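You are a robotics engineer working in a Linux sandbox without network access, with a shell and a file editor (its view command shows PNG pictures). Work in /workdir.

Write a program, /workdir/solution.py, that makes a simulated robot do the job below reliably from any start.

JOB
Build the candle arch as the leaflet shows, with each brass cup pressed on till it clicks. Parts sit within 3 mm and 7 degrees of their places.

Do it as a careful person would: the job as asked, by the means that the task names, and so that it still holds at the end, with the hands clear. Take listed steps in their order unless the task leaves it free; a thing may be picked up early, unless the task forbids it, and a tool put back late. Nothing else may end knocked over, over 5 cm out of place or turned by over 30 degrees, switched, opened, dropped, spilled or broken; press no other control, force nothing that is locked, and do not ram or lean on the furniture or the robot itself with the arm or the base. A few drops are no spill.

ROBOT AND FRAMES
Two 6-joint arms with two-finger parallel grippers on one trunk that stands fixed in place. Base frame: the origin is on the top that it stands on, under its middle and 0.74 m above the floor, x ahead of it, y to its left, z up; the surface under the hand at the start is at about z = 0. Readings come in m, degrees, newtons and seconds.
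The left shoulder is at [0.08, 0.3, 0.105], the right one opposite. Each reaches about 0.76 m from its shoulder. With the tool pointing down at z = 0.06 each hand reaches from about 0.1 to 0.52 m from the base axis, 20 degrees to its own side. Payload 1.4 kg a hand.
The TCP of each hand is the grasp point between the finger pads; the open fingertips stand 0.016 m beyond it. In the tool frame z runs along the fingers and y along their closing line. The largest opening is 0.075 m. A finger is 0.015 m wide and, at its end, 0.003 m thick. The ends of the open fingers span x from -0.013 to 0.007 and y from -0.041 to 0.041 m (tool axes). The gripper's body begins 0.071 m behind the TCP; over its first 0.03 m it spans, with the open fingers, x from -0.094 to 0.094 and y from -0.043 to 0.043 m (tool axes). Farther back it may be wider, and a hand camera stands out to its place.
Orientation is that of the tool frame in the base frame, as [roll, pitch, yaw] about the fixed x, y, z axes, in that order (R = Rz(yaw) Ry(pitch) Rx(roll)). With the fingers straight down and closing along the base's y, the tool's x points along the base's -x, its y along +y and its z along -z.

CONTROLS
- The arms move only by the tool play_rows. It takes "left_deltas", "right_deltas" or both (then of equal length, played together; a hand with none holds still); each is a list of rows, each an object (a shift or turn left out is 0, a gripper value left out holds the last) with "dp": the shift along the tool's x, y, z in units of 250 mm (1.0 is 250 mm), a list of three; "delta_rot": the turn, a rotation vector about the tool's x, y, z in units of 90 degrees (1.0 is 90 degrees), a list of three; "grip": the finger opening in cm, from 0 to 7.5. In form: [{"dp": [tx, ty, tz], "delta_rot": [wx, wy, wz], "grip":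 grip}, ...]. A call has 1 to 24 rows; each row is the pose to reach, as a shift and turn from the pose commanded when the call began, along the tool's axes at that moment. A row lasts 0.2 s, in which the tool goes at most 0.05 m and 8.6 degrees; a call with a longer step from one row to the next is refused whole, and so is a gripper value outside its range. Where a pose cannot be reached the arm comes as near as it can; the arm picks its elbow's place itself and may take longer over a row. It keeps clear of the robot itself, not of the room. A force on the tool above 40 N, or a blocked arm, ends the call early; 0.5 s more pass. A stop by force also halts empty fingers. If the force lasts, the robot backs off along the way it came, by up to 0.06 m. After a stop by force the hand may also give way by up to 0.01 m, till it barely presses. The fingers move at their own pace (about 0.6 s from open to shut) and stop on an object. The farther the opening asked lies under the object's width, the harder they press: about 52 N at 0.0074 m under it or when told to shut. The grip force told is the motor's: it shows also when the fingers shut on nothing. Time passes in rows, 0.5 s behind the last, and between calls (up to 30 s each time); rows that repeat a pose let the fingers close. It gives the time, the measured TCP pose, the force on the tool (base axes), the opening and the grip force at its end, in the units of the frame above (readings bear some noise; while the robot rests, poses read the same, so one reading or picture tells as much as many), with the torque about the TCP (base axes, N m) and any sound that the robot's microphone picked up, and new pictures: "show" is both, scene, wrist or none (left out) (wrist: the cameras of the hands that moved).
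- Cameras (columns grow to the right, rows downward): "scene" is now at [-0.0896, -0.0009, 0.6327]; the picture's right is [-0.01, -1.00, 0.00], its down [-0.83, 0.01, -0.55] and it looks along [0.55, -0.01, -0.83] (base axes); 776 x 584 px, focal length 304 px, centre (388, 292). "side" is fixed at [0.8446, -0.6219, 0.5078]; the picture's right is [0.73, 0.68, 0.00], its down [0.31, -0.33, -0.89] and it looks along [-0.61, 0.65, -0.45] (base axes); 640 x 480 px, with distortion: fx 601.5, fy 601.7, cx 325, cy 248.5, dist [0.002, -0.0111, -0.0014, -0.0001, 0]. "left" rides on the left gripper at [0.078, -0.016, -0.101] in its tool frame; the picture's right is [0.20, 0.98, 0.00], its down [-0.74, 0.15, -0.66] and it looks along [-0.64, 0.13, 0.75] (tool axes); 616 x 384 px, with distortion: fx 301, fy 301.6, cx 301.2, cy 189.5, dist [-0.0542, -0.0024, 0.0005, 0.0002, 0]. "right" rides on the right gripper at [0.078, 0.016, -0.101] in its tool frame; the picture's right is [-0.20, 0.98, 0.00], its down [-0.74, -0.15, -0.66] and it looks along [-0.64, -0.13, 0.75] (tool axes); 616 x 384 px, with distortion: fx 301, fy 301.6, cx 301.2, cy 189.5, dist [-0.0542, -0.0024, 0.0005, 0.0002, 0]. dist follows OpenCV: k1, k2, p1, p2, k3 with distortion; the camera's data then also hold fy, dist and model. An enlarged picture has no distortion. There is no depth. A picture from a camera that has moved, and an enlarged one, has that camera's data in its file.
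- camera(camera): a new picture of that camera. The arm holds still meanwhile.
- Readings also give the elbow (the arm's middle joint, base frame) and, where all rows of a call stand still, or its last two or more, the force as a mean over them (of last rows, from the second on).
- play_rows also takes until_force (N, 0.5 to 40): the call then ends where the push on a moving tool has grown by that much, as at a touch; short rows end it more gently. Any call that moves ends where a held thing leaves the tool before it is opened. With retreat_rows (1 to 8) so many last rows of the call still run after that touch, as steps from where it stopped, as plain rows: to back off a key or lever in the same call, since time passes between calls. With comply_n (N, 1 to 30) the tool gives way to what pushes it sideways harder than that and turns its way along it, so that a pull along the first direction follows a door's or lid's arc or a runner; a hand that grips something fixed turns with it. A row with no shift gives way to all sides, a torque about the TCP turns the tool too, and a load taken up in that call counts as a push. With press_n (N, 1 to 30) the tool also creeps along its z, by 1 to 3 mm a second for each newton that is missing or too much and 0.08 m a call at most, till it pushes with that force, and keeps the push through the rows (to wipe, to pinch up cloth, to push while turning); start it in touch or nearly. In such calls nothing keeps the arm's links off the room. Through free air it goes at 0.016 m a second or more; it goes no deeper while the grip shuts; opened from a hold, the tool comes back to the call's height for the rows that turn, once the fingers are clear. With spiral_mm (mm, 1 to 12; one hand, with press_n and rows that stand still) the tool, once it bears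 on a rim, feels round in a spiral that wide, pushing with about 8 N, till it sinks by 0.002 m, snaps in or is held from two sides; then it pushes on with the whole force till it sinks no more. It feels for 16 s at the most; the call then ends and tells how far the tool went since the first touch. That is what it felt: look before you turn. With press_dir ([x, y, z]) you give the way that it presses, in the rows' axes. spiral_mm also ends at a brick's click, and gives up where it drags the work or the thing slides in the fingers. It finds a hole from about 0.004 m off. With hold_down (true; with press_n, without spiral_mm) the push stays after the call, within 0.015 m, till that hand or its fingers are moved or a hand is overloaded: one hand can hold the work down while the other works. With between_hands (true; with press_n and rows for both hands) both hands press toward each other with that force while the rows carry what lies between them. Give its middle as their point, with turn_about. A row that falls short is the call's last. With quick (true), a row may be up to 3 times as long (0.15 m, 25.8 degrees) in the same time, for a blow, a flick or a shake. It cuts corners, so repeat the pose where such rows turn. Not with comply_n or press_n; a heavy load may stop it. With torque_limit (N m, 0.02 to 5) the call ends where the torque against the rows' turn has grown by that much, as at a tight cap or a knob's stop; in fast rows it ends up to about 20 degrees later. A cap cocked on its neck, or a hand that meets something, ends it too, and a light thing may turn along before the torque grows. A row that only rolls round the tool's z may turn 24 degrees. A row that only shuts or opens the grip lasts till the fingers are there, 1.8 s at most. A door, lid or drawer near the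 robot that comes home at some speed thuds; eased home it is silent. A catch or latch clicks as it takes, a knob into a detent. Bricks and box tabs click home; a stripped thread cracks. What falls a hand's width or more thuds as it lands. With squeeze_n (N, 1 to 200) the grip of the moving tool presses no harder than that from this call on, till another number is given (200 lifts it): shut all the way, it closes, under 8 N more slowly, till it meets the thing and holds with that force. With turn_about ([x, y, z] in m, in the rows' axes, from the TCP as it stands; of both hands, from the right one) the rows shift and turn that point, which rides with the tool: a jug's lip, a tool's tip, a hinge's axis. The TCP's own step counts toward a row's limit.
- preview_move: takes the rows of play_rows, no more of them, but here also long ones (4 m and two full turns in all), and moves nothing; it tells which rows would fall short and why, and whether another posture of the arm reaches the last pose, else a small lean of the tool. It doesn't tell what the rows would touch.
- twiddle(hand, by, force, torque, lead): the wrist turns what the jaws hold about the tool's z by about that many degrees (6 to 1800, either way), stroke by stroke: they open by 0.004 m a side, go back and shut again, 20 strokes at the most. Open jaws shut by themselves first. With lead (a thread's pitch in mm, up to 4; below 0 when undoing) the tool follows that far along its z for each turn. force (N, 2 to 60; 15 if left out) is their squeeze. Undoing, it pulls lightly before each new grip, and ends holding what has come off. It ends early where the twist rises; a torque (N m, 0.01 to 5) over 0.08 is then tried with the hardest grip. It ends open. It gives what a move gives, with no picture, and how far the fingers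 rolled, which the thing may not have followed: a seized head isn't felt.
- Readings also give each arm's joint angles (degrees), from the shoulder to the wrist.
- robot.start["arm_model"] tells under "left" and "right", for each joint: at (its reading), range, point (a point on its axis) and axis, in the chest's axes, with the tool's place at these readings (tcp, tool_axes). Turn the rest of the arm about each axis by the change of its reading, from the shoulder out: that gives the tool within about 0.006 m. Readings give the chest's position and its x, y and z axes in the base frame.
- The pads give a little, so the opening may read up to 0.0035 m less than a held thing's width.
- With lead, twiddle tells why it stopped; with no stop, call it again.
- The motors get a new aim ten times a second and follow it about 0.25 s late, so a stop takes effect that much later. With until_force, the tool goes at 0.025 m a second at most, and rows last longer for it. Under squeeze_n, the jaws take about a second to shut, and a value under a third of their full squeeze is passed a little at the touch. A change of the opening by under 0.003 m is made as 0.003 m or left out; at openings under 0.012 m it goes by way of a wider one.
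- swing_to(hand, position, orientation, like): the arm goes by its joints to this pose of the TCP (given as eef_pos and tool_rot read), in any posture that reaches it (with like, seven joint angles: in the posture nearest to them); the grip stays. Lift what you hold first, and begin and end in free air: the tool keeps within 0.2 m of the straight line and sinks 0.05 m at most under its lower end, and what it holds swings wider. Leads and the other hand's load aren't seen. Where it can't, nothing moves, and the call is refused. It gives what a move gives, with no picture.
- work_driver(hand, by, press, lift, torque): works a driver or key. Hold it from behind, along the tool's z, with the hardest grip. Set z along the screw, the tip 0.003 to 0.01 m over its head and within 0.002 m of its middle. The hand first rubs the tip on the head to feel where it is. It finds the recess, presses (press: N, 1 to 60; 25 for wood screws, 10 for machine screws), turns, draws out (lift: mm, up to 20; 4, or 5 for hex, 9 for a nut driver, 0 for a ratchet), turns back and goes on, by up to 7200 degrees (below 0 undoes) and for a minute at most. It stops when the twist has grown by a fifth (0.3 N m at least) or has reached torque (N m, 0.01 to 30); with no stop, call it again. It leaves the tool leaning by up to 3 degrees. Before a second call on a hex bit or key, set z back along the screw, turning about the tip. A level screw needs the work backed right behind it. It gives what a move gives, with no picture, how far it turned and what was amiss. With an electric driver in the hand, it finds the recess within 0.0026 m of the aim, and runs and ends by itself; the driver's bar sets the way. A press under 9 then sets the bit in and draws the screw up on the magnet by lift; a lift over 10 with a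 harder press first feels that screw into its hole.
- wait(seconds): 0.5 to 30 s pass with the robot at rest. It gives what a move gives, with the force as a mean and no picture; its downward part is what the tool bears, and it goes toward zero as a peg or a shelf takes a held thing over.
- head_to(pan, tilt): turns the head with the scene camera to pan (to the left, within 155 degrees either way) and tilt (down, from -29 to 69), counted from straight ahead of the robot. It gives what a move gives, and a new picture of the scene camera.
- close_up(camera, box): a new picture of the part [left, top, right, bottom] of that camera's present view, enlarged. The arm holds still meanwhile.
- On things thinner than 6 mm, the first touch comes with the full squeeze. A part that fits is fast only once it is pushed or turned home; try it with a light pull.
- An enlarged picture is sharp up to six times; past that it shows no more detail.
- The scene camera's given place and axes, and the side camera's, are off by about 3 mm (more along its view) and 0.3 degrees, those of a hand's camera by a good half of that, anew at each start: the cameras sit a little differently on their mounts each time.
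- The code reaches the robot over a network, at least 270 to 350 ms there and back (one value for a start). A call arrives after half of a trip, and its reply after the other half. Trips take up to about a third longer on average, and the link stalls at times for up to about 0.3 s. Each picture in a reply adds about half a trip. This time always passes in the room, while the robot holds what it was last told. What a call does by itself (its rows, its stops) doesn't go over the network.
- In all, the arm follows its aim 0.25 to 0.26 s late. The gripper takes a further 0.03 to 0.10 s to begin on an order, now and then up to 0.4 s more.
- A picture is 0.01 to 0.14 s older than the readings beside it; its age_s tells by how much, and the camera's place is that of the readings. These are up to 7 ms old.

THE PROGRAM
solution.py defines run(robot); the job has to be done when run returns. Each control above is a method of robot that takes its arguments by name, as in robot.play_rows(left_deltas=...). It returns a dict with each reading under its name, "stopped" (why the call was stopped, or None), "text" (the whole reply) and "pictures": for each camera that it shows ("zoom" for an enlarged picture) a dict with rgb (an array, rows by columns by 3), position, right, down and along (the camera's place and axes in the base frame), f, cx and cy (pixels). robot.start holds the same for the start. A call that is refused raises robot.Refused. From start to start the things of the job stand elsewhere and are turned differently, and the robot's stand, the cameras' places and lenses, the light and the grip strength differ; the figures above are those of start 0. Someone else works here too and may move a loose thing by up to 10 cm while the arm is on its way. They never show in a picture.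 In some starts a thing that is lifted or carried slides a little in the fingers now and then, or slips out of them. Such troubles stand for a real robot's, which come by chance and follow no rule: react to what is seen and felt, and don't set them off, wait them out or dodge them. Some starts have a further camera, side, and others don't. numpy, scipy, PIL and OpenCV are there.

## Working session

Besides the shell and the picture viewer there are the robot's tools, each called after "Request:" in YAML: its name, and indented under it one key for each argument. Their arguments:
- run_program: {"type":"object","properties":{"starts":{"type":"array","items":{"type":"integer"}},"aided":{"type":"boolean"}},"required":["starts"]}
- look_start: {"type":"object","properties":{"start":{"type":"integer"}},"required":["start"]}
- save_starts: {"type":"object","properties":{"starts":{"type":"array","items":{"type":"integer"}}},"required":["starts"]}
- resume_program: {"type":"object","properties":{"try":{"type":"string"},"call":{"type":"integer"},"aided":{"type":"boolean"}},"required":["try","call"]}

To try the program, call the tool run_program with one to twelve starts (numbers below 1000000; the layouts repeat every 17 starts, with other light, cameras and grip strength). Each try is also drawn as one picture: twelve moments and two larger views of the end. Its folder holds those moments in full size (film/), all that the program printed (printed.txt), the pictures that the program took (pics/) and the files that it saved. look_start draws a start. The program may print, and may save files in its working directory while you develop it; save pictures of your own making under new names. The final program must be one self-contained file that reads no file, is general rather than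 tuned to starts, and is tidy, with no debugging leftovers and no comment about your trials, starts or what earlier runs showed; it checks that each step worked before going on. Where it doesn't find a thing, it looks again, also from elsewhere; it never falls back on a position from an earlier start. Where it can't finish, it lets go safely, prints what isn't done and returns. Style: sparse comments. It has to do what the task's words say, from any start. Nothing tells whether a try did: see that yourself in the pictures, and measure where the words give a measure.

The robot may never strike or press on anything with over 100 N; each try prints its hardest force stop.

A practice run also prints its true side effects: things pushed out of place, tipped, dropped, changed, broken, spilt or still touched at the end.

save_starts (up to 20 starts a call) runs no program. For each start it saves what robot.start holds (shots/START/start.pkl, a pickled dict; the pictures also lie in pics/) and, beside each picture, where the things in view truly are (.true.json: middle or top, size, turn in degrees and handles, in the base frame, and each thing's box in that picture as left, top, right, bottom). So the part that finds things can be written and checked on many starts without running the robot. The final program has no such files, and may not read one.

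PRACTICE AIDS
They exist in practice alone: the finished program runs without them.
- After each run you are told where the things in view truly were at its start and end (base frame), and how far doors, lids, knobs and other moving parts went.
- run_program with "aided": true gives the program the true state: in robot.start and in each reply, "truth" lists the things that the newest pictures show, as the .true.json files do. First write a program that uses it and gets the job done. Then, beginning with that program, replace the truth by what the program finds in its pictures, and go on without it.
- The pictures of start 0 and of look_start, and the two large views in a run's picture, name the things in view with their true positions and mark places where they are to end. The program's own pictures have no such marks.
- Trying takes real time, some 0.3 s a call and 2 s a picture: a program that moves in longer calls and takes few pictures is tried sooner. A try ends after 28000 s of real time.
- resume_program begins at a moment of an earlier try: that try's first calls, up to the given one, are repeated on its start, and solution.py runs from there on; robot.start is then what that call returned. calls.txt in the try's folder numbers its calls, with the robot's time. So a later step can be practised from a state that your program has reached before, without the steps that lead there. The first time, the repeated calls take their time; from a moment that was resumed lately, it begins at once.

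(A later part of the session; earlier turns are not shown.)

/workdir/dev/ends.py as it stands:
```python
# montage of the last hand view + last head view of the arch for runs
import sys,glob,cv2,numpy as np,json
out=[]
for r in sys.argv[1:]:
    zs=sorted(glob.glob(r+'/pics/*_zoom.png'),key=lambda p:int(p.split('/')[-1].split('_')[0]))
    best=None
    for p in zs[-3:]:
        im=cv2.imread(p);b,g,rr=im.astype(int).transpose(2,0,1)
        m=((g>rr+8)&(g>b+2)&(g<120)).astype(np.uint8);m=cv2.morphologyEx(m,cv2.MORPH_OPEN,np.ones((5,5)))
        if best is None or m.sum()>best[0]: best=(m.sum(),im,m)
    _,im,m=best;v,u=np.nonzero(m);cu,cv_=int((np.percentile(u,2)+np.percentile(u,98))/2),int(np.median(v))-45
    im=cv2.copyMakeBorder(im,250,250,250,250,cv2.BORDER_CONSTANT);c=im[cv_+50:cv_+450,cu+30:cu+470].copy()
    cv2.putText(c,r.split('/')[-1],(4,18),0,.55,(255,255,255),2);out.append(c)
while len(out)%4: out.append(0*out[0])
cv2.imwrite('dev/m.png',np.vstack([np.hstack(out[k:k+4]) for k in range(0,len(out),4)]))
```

View /workdir/dev/m.png

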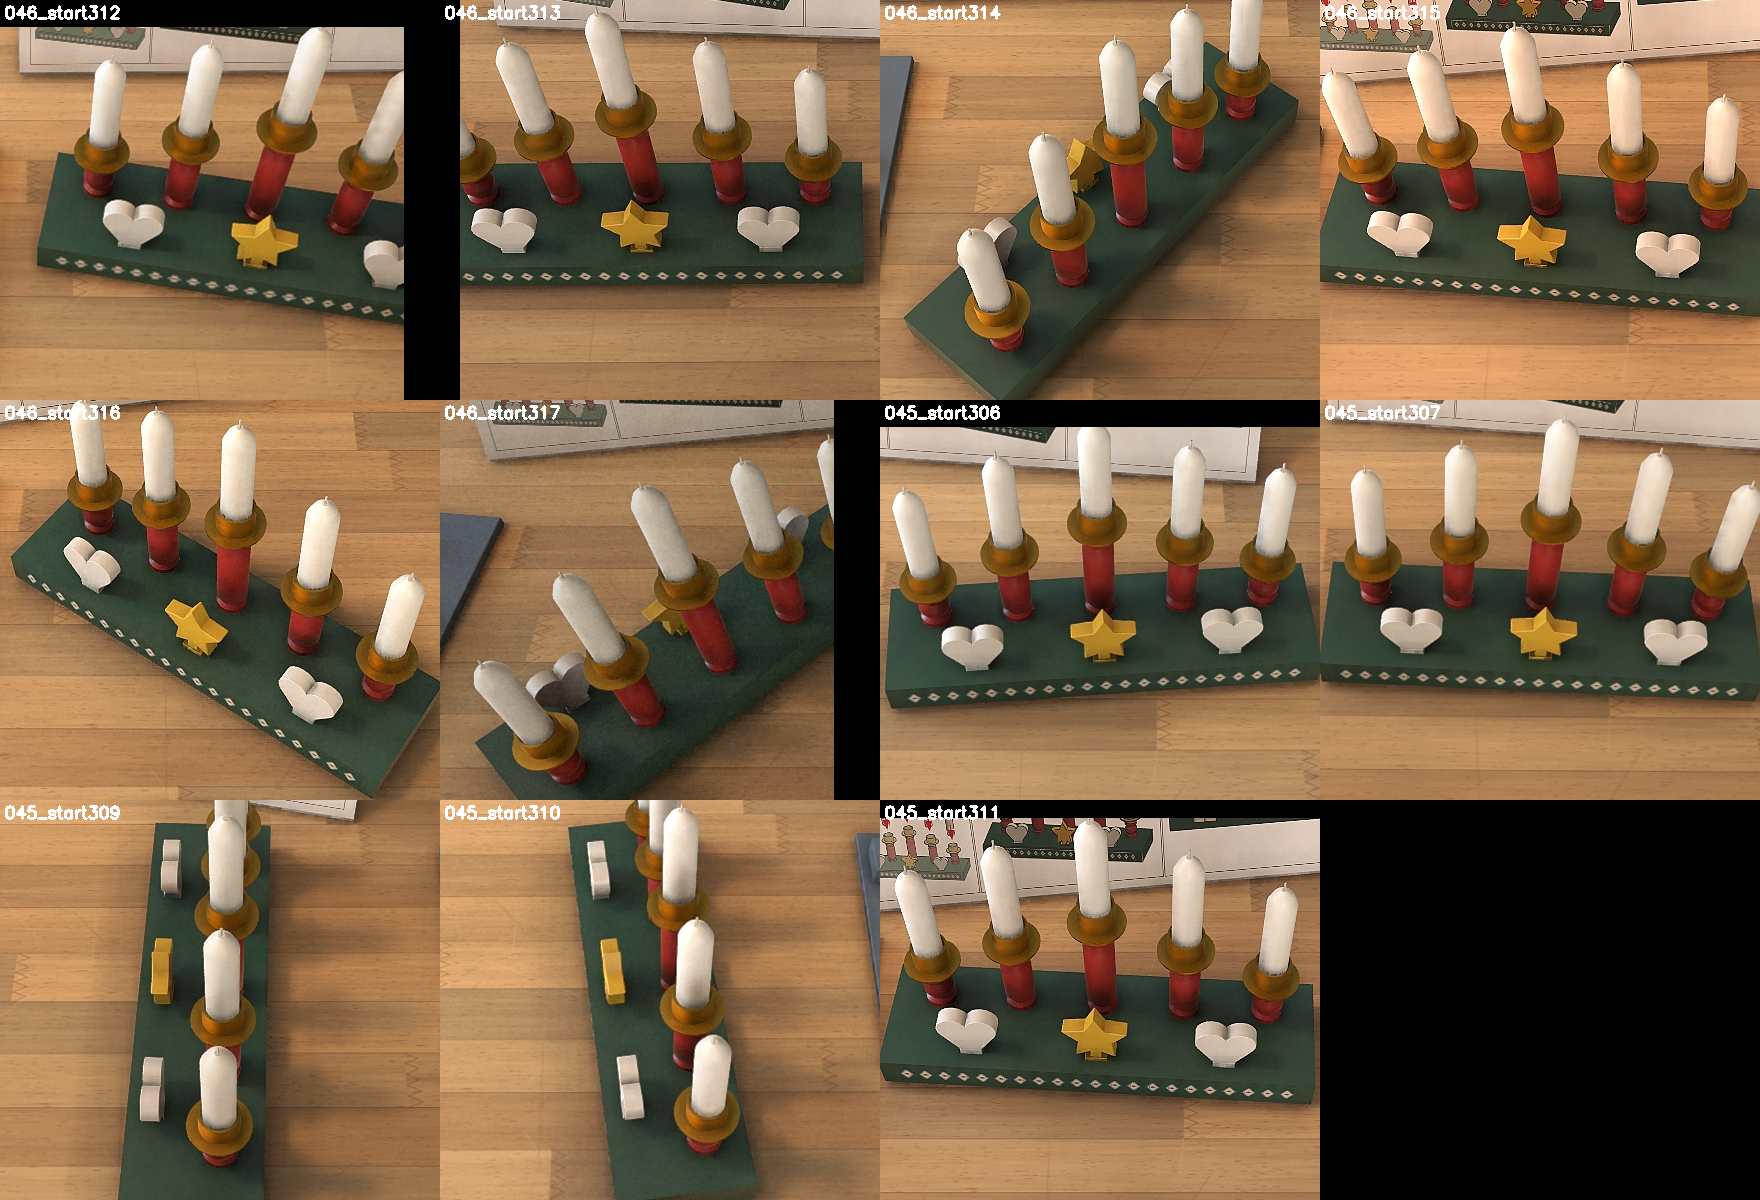

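Request:
run_program:
  starts: [318,319,320,321,322,323]

```text
start 318: the program ran to its end; ended at 1093 s after 622 calls; force stops 0; side effects: none; picture: runs/047_start318/film.png
truly, at the start (base frame, m): candle arch foot middle [0.329, 0.109, 0.014], turned 122.0 degrees; short column middle [0.453, 0.544, 0.027], turned 67.0 degrees; medium column middle [0.394, 0.519, 0.047], turned 25.0 degrees; tall column middle [0.34, 0.445, 0.06], turned -90.0 degrees; medium column middle [0.332, 0.385, 0.047], turned 89.0 degrees; short column middle [0.338, 0.331, 0.035], turned 22.0 degrees; wooden heart middle [0.272, 0.525, 0.034], turned -90.0 degrees; wooden star middle [0.272, 0.445, 0.039], turned -90.0 degrees; wooden heart middle [0.272, 0.365, 0.034], turned -90.0 degrees; arch candle middle [0.41, -0.089, 0.052], turned -90.0 degrees; arch candle middle [0.41, -0.137, 0.052], turned -90.0 degrees; arch candle middle [0.41, -0.185, 0.052], turned -90.0 degrees; arch candle middle [0.41, -0.233, 0.052], turned -90.0 degrees; arch candle middle [0.41, -0.281, 0.052], turned -90.0 degrees; brass candle cup middle [0.353, -0.095, 0.022], turned 43.0 degrees; brass candle cup middle [0.243, -0.21, 0.022], turned -179.0 degrees
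truly, at the end (base frame, m): candle arch foot middle [0.329, 0.11, 0.014], turned 122.0 degrees; short column middle [0.25, 0.202, 0.039], turned 7.0 degrees; medium column middle [0.283, 0.151, 0.051], turned -21.0 degrees; tall column middle [0.314, 0.101, 0.064], turned -137.0 degrees; medium column middle [0.347, 0.05, 0.051], turned 48.0 degrees; short column middle [0.379, -0.001, 0.039], turned -15.0 degrees; wooden heart middle [0.4, 0.048, 0.04], turned 122.0 degrees; wooden star middle [0.352, 0.124, 0.045], turned 122.0 degrees; wooden heart middle [0.304, 0.2, 0.04], turned 123.0 degrees; arch candle middle [0.283, 0.151, 0.138], turned -57.0 degrees; arch candle middle [0.347, 0.05, 0.138], turned -66.0 degrees; arch candle middle [0.251, 0.202, 0.113], turned -28.0 degrees; arch candle middle [0.379, -0.001, 0.113], turned -68.0 degrees; arch candle middle [0.314, 0.101, 0.163], turned 23.0 degrees; brass candle cup middle [0.379, -0.001, 0.072], turned 49.0 degrees; brass candle cup middle [0.347, 0.05, 0.097], turned -127.0 degrees
Trying again: the fingers missed the cup.
Trying again: the fingers missed the cup.
The candle arch is built.

start 319: the program ran to its end; ended at 1058 s after 608 calls; force stops 0; side effects: none; picture: runs/047_start319/film.png
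truly, at the start (base frame, m): candle arch foot middle [0.348, -0.025, 0.014], turned -103.0 degrees; short column middle [0.39, 0.302, 0.035], turned -128.0 degrees; medium column middle [0.49, 0.444, 0.011], turned -14.0 degrees; tall column middle [0.332, 0.3, 0.06], turned -92.0 degrees; medium column middle [0.32, 0.46, 0.011], turned 177.0 degrees; short column middle [0.296, 0.164, 0.027], turned 6.0 degrees; wooden heart middle [0.267, 0.382, 0.034], turned -92.0 degrees; wooden star middle [0.264, 0.302, 0.039], turned -92.0 degrees; wooden heart middle [0.26, 0.223, 0.034], turned -92.0 degrees; arch candle middle [0.405, -0.231, 0.052], turned -87.0 degrees; arch candle middle [0.408, -0.279, 0.052], turned -87.0 degrees; arch candle middle [0.41, -0.327, 0.052], turned -87.0 degrees; arch candle middle [0.412, -0.375, 0.052], turned -87.0 degrees; arch candle middle [0.415, -0.423, 0.052], turned -87.0 degrees; brass candle cup middle [0.236, -0.23, 0.022], turned 68.0 degrees; brass candle cup middle [0.156, -0.318, 0.014], turned -33.0 degrees
truly, at the end (base frame, m): candle arch foot middle [0.349, -0.027, 0.014], turned -103.0 degrees; short column middle [0.339, -0.148, 0.039], turned -148.0 degrees; medium column middle [0.353, -0.089, 0.051], turned 172.0 degrees; tall column middle [0.366, -0.031, 0.064], turned -134.0 degrees; medium column middle [0.379, 0.028, 0.051], turned -6.0 degrees; short column middle [0.393, 0.086, 0.039], turned -27.0 degrees; wooden heart middle [0.343, 0.066, 0.04], turned -103.0 degrees; wooden star middle [0.323, -0.021, 0.045], turned 76.0 degrees; wooden heart middle [0.302, -0.109, 0.04], turned -103.0 degrees; arch candle middle [0.34, -0.148, 0.113], turned -83.0 degrees; arch candle middle [0.366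, -0.031, 0.163], turned -62.0 degrees; arch candle middle [0.353, -0.089, 0.138], turned -51.0 degrees; arch candle middle [0.38, 0.028, 0.138], turned -32.0 degrees; arch candle middle [0.393, 0.087, 0.113], turned -33.0 degrees; brass candle cup middle [0.393, 0.086, 0.072], turned 81.0 degrees; brass candle cup middle [0.366, -0.031, 0.122], turned -69.0 degrees
The candle arch is built.

start 320: the program ran to its end; ended at 1128 s after 643 calls; force stops 0; side effects: none; picture: runs/047_start320/film.png
truly, at the start (base frame, m): candle arch foot middle [0.3, 0.129, 0.014], turned -9.0 degrees; short column middle [0.368, 0.299, 0.035], turned 155.0 degrees; medium column middle [0.484, 0.438, 0.011], turned 89.0 degrees; tall column middle [0.34, 0.345, 0.06], turned -90.0 degrees; medium column middle [0.309, 0.422, 0.047], turned 11.0 degrees; short column middle [0.374, 0.232, 0.035], turned -72.0 degrees; wooden heart middle [0.272, 0.425, 0.034], turned -90.0 degrees; wooden star middle [0.272, 0.345, 0.039], turned -90.0 degrees; wooden heart middle [0.272, 0.265, 0.034], turned -90.0 degrees; arch candle middle [0.41, -0.189, 0.052], turned -90.0 degrees; arch candle middle [0.41, -0.237, 0.052], turned -90.0 degrees; arch candle middle [0.41, -0.285, 0.052], turned -90.0 degrees; arch candle middle [0.41, -0.333, 0.052], turned -90.0 degrees; arch candle middle [0.41, -0.381, 0.052], turned -90.0 degrees; brass candle cup middle [0.242, -0.181, 0.022], turned 86.0 degrees; brass candle cup middle [0.236, -0.28, 0.022], turned -66.0 degrees
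truly, at the end (base frame, m): candle arch foot middle [0.3, 0.129, 0.014], turned -9.0 degrees; short column middle [0.185, 0.164, 0.039], turned 148.0 degrees; medium column middle [0.362, 0.137, 0.051], turned 116.0 degrees; tall column middle [0.303, 0.146, 0.064], turned -109.0 degrees; medium column middle [0.244, 0.156, 0.051], turned -16.0 degrees; short column middle [0.422, 0.127, 0.039], turned -86.0 degrees; wooden heart middle [0.385, 0.089, 0.04], turned 171.0 degrees; wooden star middle [0.296, 0.103, 0.045], turned 171.0 degrees; wooden heart middle [0.207, 0.117, 0.04], turned 171.0 degrees; arch candle middle [0.185, 0.164, 0.113], turned -59.0 degrees; arch candle middle [0.421, 0.127, 0.113], turned -59.0 degrees; arch candle middle [0.363, 0.136, 0.138], turned -48.0 degrees; arch candle middle [0.244, 0.155, 0.138], turned -1.0 degrees; arch candle middle [0.303, 0.146, 0.163], turned 2.0 degrees; brass candle cup middle [0.185, 0.164, 0.072], turned 103.0 degrees; brass candle cup middle [0.244, 0.156, 0.097], turned -43.0 degrees
Trying again: the medium column is not where it was.
The candle arch is built.

start 321: the program ran to its end; ended at 946 s after 570 calls; force stops 0; side effects: none; picture: runs/047_start321/film.png
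truly, at the start (base frame, m): candle arch foot middle [0.293, -0.167, 0.014], turned -74.0 degrees; short column middle [0.456, 0.274, 0.027], turned -54.0 degrees; medium column middle [0.389, 0.092, 0.047], turned 124.0 degrees; tall column middle [0.34, 0.145, 0.06], turned -90.0 degrees; medium column middle [0.413, 0.235, 0.047], turned 130.0 degrees; short column middle [0.226, 0.262, 0.027], turned -47.0 degrees; wooden heart middle [0.272, 0.225, 0.034], turned -90.0 degrees; wooden star middle [0.272, 0.145, 0.039], turned -90.0 degrees; wooden heart middle [0.272, 0.065, 0.034], turned -90.0 degrees; arch candle middle [0.414, -0.39, 0.052], turned -90.0 degrees; arch candle middle [0.413, -0.438, 0.052], turned -90.0 degrees; arch candle middle [0.413, -0.486, 0.052], turned -90.0 degrees; arch candle middle [0.413, -0.534, 0.052], turned -90.0 degrees; arch candle middle [0.413, -0.582, 0.052], turned -90.0 degrees; brass candle cup middle [0.253, -0.395, 0.022], turned -157.0 degrees; brass candle cup middle [0.261, -0.468, 0.022], turned -60.0 degrees
truly, at the end (base frame, m): candle arch foot middle [0.293, -0.167, 0.014], turned -74.0 degrees; short column middle [0.343, -0.278, 0.039], turned -117.0 degrees; medium column middle [0.326, -0.22, 0.051], turned 93.0 degrees; tall column middle [0.309, -0.162, 0.064], turned -134.0 degrees; medium column middle [0.292, -0.105, 0.051], turned 97.0 degrees; short column middle [0.276, -0.047, 0.039], turned -22.0 degrees; wooden heart middle [0.292, -0.261, 0.04], turned 106.0 degrees; wooden star middle [0.266, -0.175, 0.045], turned -74.0 degrees; wooden heart middle [0.241, -0.088, 0.04], turned -74.0 degrees; arch candle middle [0.276, -0.047, 0.113], turned -64.0 degrees; arch candle middle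 [0.343, -0.278, 0.113], turned -73.0 degrees; arch candle middle [0.292, -0.104, 0.138], turned 6.0 degrees; arch candle middle [0.326, -0.219, 0.138], turned -73.0 degrees; arch candle middle [0.308, -0.162, 0.163], turned -4.0 degrees; brass candle cup middle [0.276, -0.047, 0.072], turned -119.0 degrees; brass candle cup middle [0.292, -0.105, 0.097], turned 0.0 degrees
The candle arch is built.

start 322: the program ran to its end; ended at 1033 s after 582 calls; force stops 0; side effects: none; picture: runs/047_start322/film.png
truly, at the start (base frame, m): candle arch foot middle [0.337, 0.11, 0.014], turned -90.0 degrees; short column middle [0.274, 0.304, 0.011], turned 132.0 degrees; medium column middle [0.392, 0.518, 0.047], turned -76.0 degrees; tall column middle [0.34, 0.445, 0.06], turned -90.0 degrees; medium column middle [0.391, 0.316, 0.039], turned 40.0 degrees; short column middle [0.379, 0.455, 0.035], turned 102.0 degrees; wooden heart middle [0.272, 0.525, 0.034], turned -90.0 degrees; wooden star middle [0.272, 0.445, 0.039], turned -90.0 degrees; wooden heart middle [0.272, 0.365, 0.034], turned -90.0 degrees; arch candle middle [0.41, -0.089, 0.052], turned -90.0 degrees; arch candle middle [0.41, -0.137, 0.052], turned -90.0 degrees; arch candle middle [0.41, -0.185, 0.052], turned -90.0 degrees; arch candle middle [0.41, -0.233, 0.052], turned -90.0 degrees; arch candle middle [0.41, -0.281, 0.052], turned -90.0 degrees; brass candle cup middle [0.222, -0.074, 0.017], turned -57.0 degrees; brass candle cup middle [0.164, -0.247, 0.014], turned 91.0 degrees
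truly, at the end (base frame, m): candle arch foot middle [0.337, 0.11, 0.014], turned -90.0 degrees; short column middle [0.355, -0.009, 0.039], turned 73.0 degrees; medium column middle [0.355, 0.05, 0.051], turned -119.0 degrees; tall column middle [0.354, 0.11, 0.064], turned -131.0 degrees; medium column middle [0.354, 0.17, 0.051], turned 34.0 degrees; short column middle [0.353, 0.23, 0.039], turned 71.0 degrees; wooden heart middle [0.311, 0.02, 0.04], turned 90.0 degrees; wooden star middle [0.31, 0.11, 0.045], turned 90.0 degrees; wooden heart middle [0.309, 0.2, 0.04], turned -89.0 degrees; arch candle middle [0.354, 0.23, 0.113], turned -51.0 degrees; arch candle middle [0.354, 0.17, 0.138], turned -49.0 degrees; arch candle middle [0.354, 0.11, 0.163], turned -50.0 degrees; arch candle middle [0.355, 0.05, 0.138], turned -43.0 degrees; arch candle middle [0.355, -0.009, 0.113], turned 1.0 degrees; brass candle cup middle [0.353, 0.23, 0.072], turned 38.0 degrees; brass candle cup middle [0.355, 0.05, 0.097], turned 92.0 degrees
The candle arch is built.

start 323: the program ran to its end; ended at 948 s after 576 calls; force stops 0; side effects: none; picture: runs/047_start323/film.png
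truly, at the start (base frame, m): candle arch foot middle [0.35, 0.021, 0.014], turned -85.0 degrees; short column middle [0.396, 0.473, 0.027], turned 143.0 degrees; medium column middle [0.328, 0.192, 0.029], turned 3.0 degrees; tall column middle [0.34, 0.345, 0.06], turned -90.0 degrees; medium column middle [0.367, 0.265, 0.047], turned 146.0 degrees; short column middle [0.239, 0.215, 0.027], turned 50.0 degrees; wooden heart middle [0.272, 0.425, 0.034], turned -90.0 degrees; wooden star middle [0.272, 0.345, 0.039], turned -90.0 degrees; wooden heart middle [0.272, 0.265, 0.034], turned -90.0 degrees; arch candle middle [0.422, -0.187, 0.052], turned -93.0 degrees; arch candle middle [0.419, -0.235, 0.052], turned -93.0 degrees; arch candle middle [0.417, -0.283, 0.052], turned -93.0 degrees; arch candle middle [0.414, -0.331, 0.052], turned -93.0 degrees; arch candle middle [0.412, -0.379, 0.052], turned -93.0 degrees; brass candle cup middle [0.279, -0.194, 0.022], turned -93.0 degrees; brass candle cup middle [0.16, -0.371, 0.014], turned -97.0 degrees
truly, at the end (base frame, m): candle arch foot middle [0.35, 0.021, 0.014], turned -85.0 degrees; short column middle [0.376, -0.096, 0.039], turned 83.0 degrees; medium column middle [0.372, -0.037, 0.051], turned -27.0 degrees; tall column middle [0.367, 0.023, 0.064], turned -116.0 degrees; medium column middle [0.362, 0.083, 0.051], turned 128.0 degrees; short column middle [0.356, 0.143, 0.039], turned 17.0 degrees; wooden heart middle [0.315, 0.109, 0.04], turned 95.0 degrees; wooden star middle [0.323, 0.019, 0.045], turned 94.0 degrees; wooden heart middle [0.33, -0.071, 0.04], turned -85.0 degrees; arch candle middle [0.357, 0.143, 0.113], turned -55.0 degrees; arch candle middle [0.372, -0.037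, 0.138], turned -76.0 degrees; arch candle middle [0.362, 0.083, 0.138], turned -57.0 degrees; arch candle middle [0.377, -0.096, 0.113], turned -75.0 degrees; arch candle middle [0.367, 0.023, 0.163], turned 17.0 degrees; brass candle cup middle [0.356, 0.143, 0.072], turned -70.0 degrees; brass candle cup middle [0.367, 0.023, 0.122], turned -81.0 degrees
The candle arch is built.
```

```bash
cd /workdir && cmp solution.py dev/final_v4.py && python3 dev/ends.py runs/047_* && cp dev/m.png dev/m2.png && python3 - <<'E'
import glob,cv2,numpy as np
rows=[]
for r in ('046_start316','046_start317','047_start318','047_start320'):
    P=sorted((int(p.split('/')[-1].split('_')[0]),p) for p in glob.glob(f'/workdir/runs/{r}/pics/*.png'))
    sc=[k for k,(n,p) in enumerate(P) if p.endswith('scene.png')][2:-1]
    for k in sc:
        pick=[p for n,p in P[:k]][-4:]+[P[k+j][1] for j in (2,3)];ims=[]
        for p in pick:
            im=cv2.resize(cv2.imread(p),(330,240));cv2.putText(im,r[-3:]+' '+p.split('/')[-1],(5,16),0,.5,(0,255,255),2);ims.append(im)
        rows.append(np.hstack(ims))
cv2.imwrite('/workdir/dev/m.png',np.vstack(rows))
E
```

```text
(no output)
```

View /workdir/dev/m2.png

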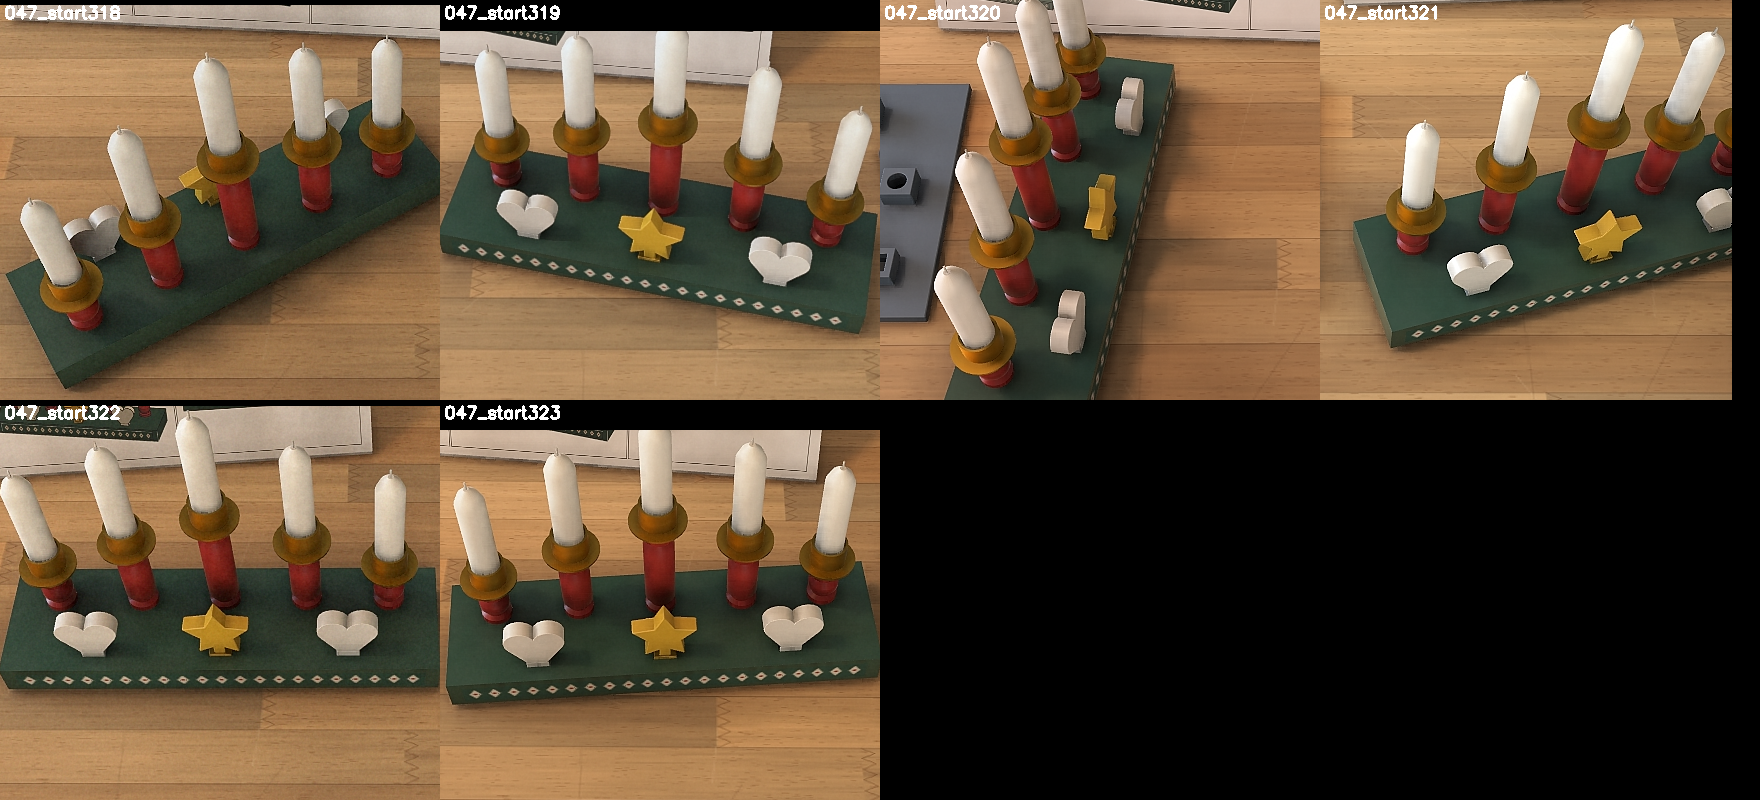

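View /workdir/dev/m.png

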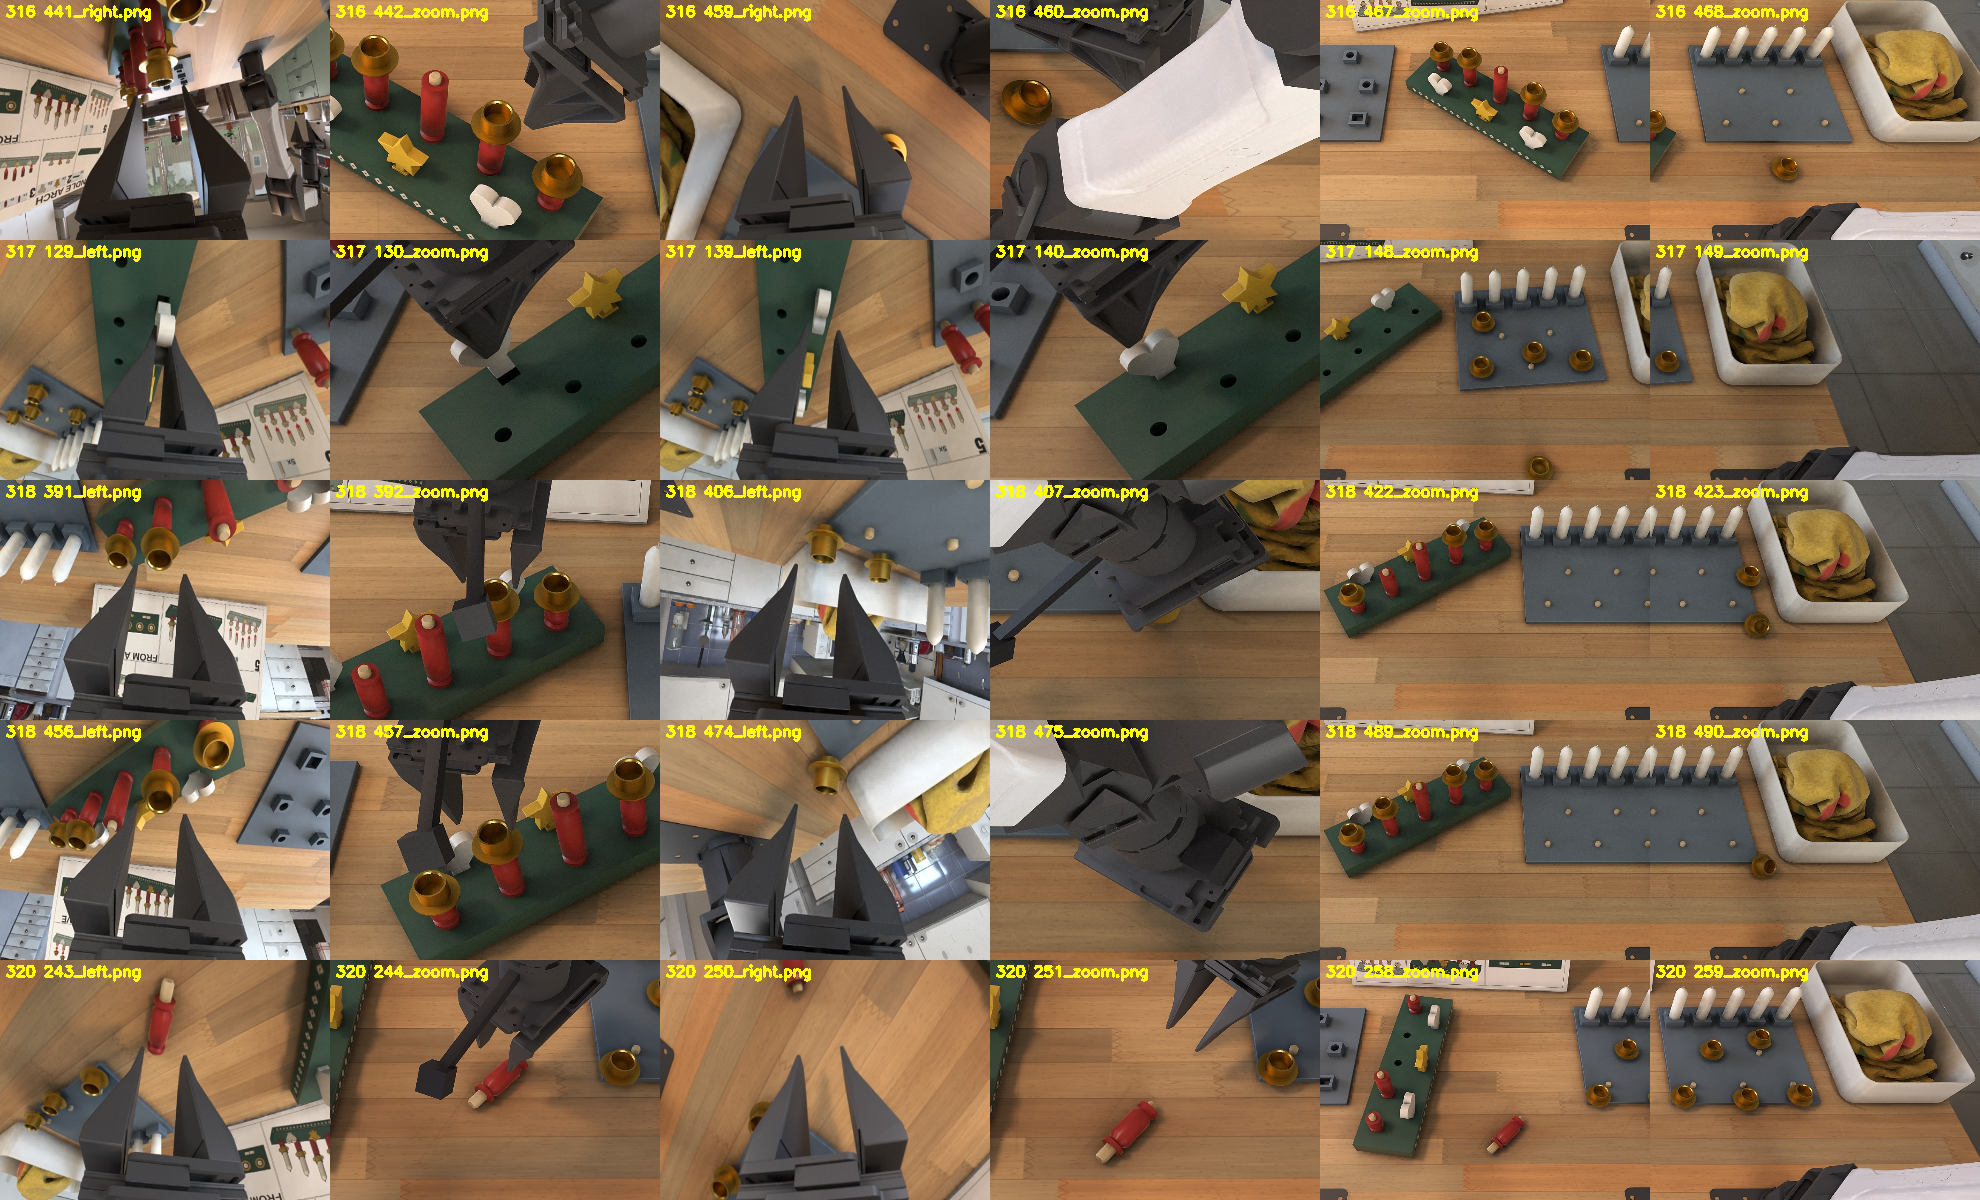

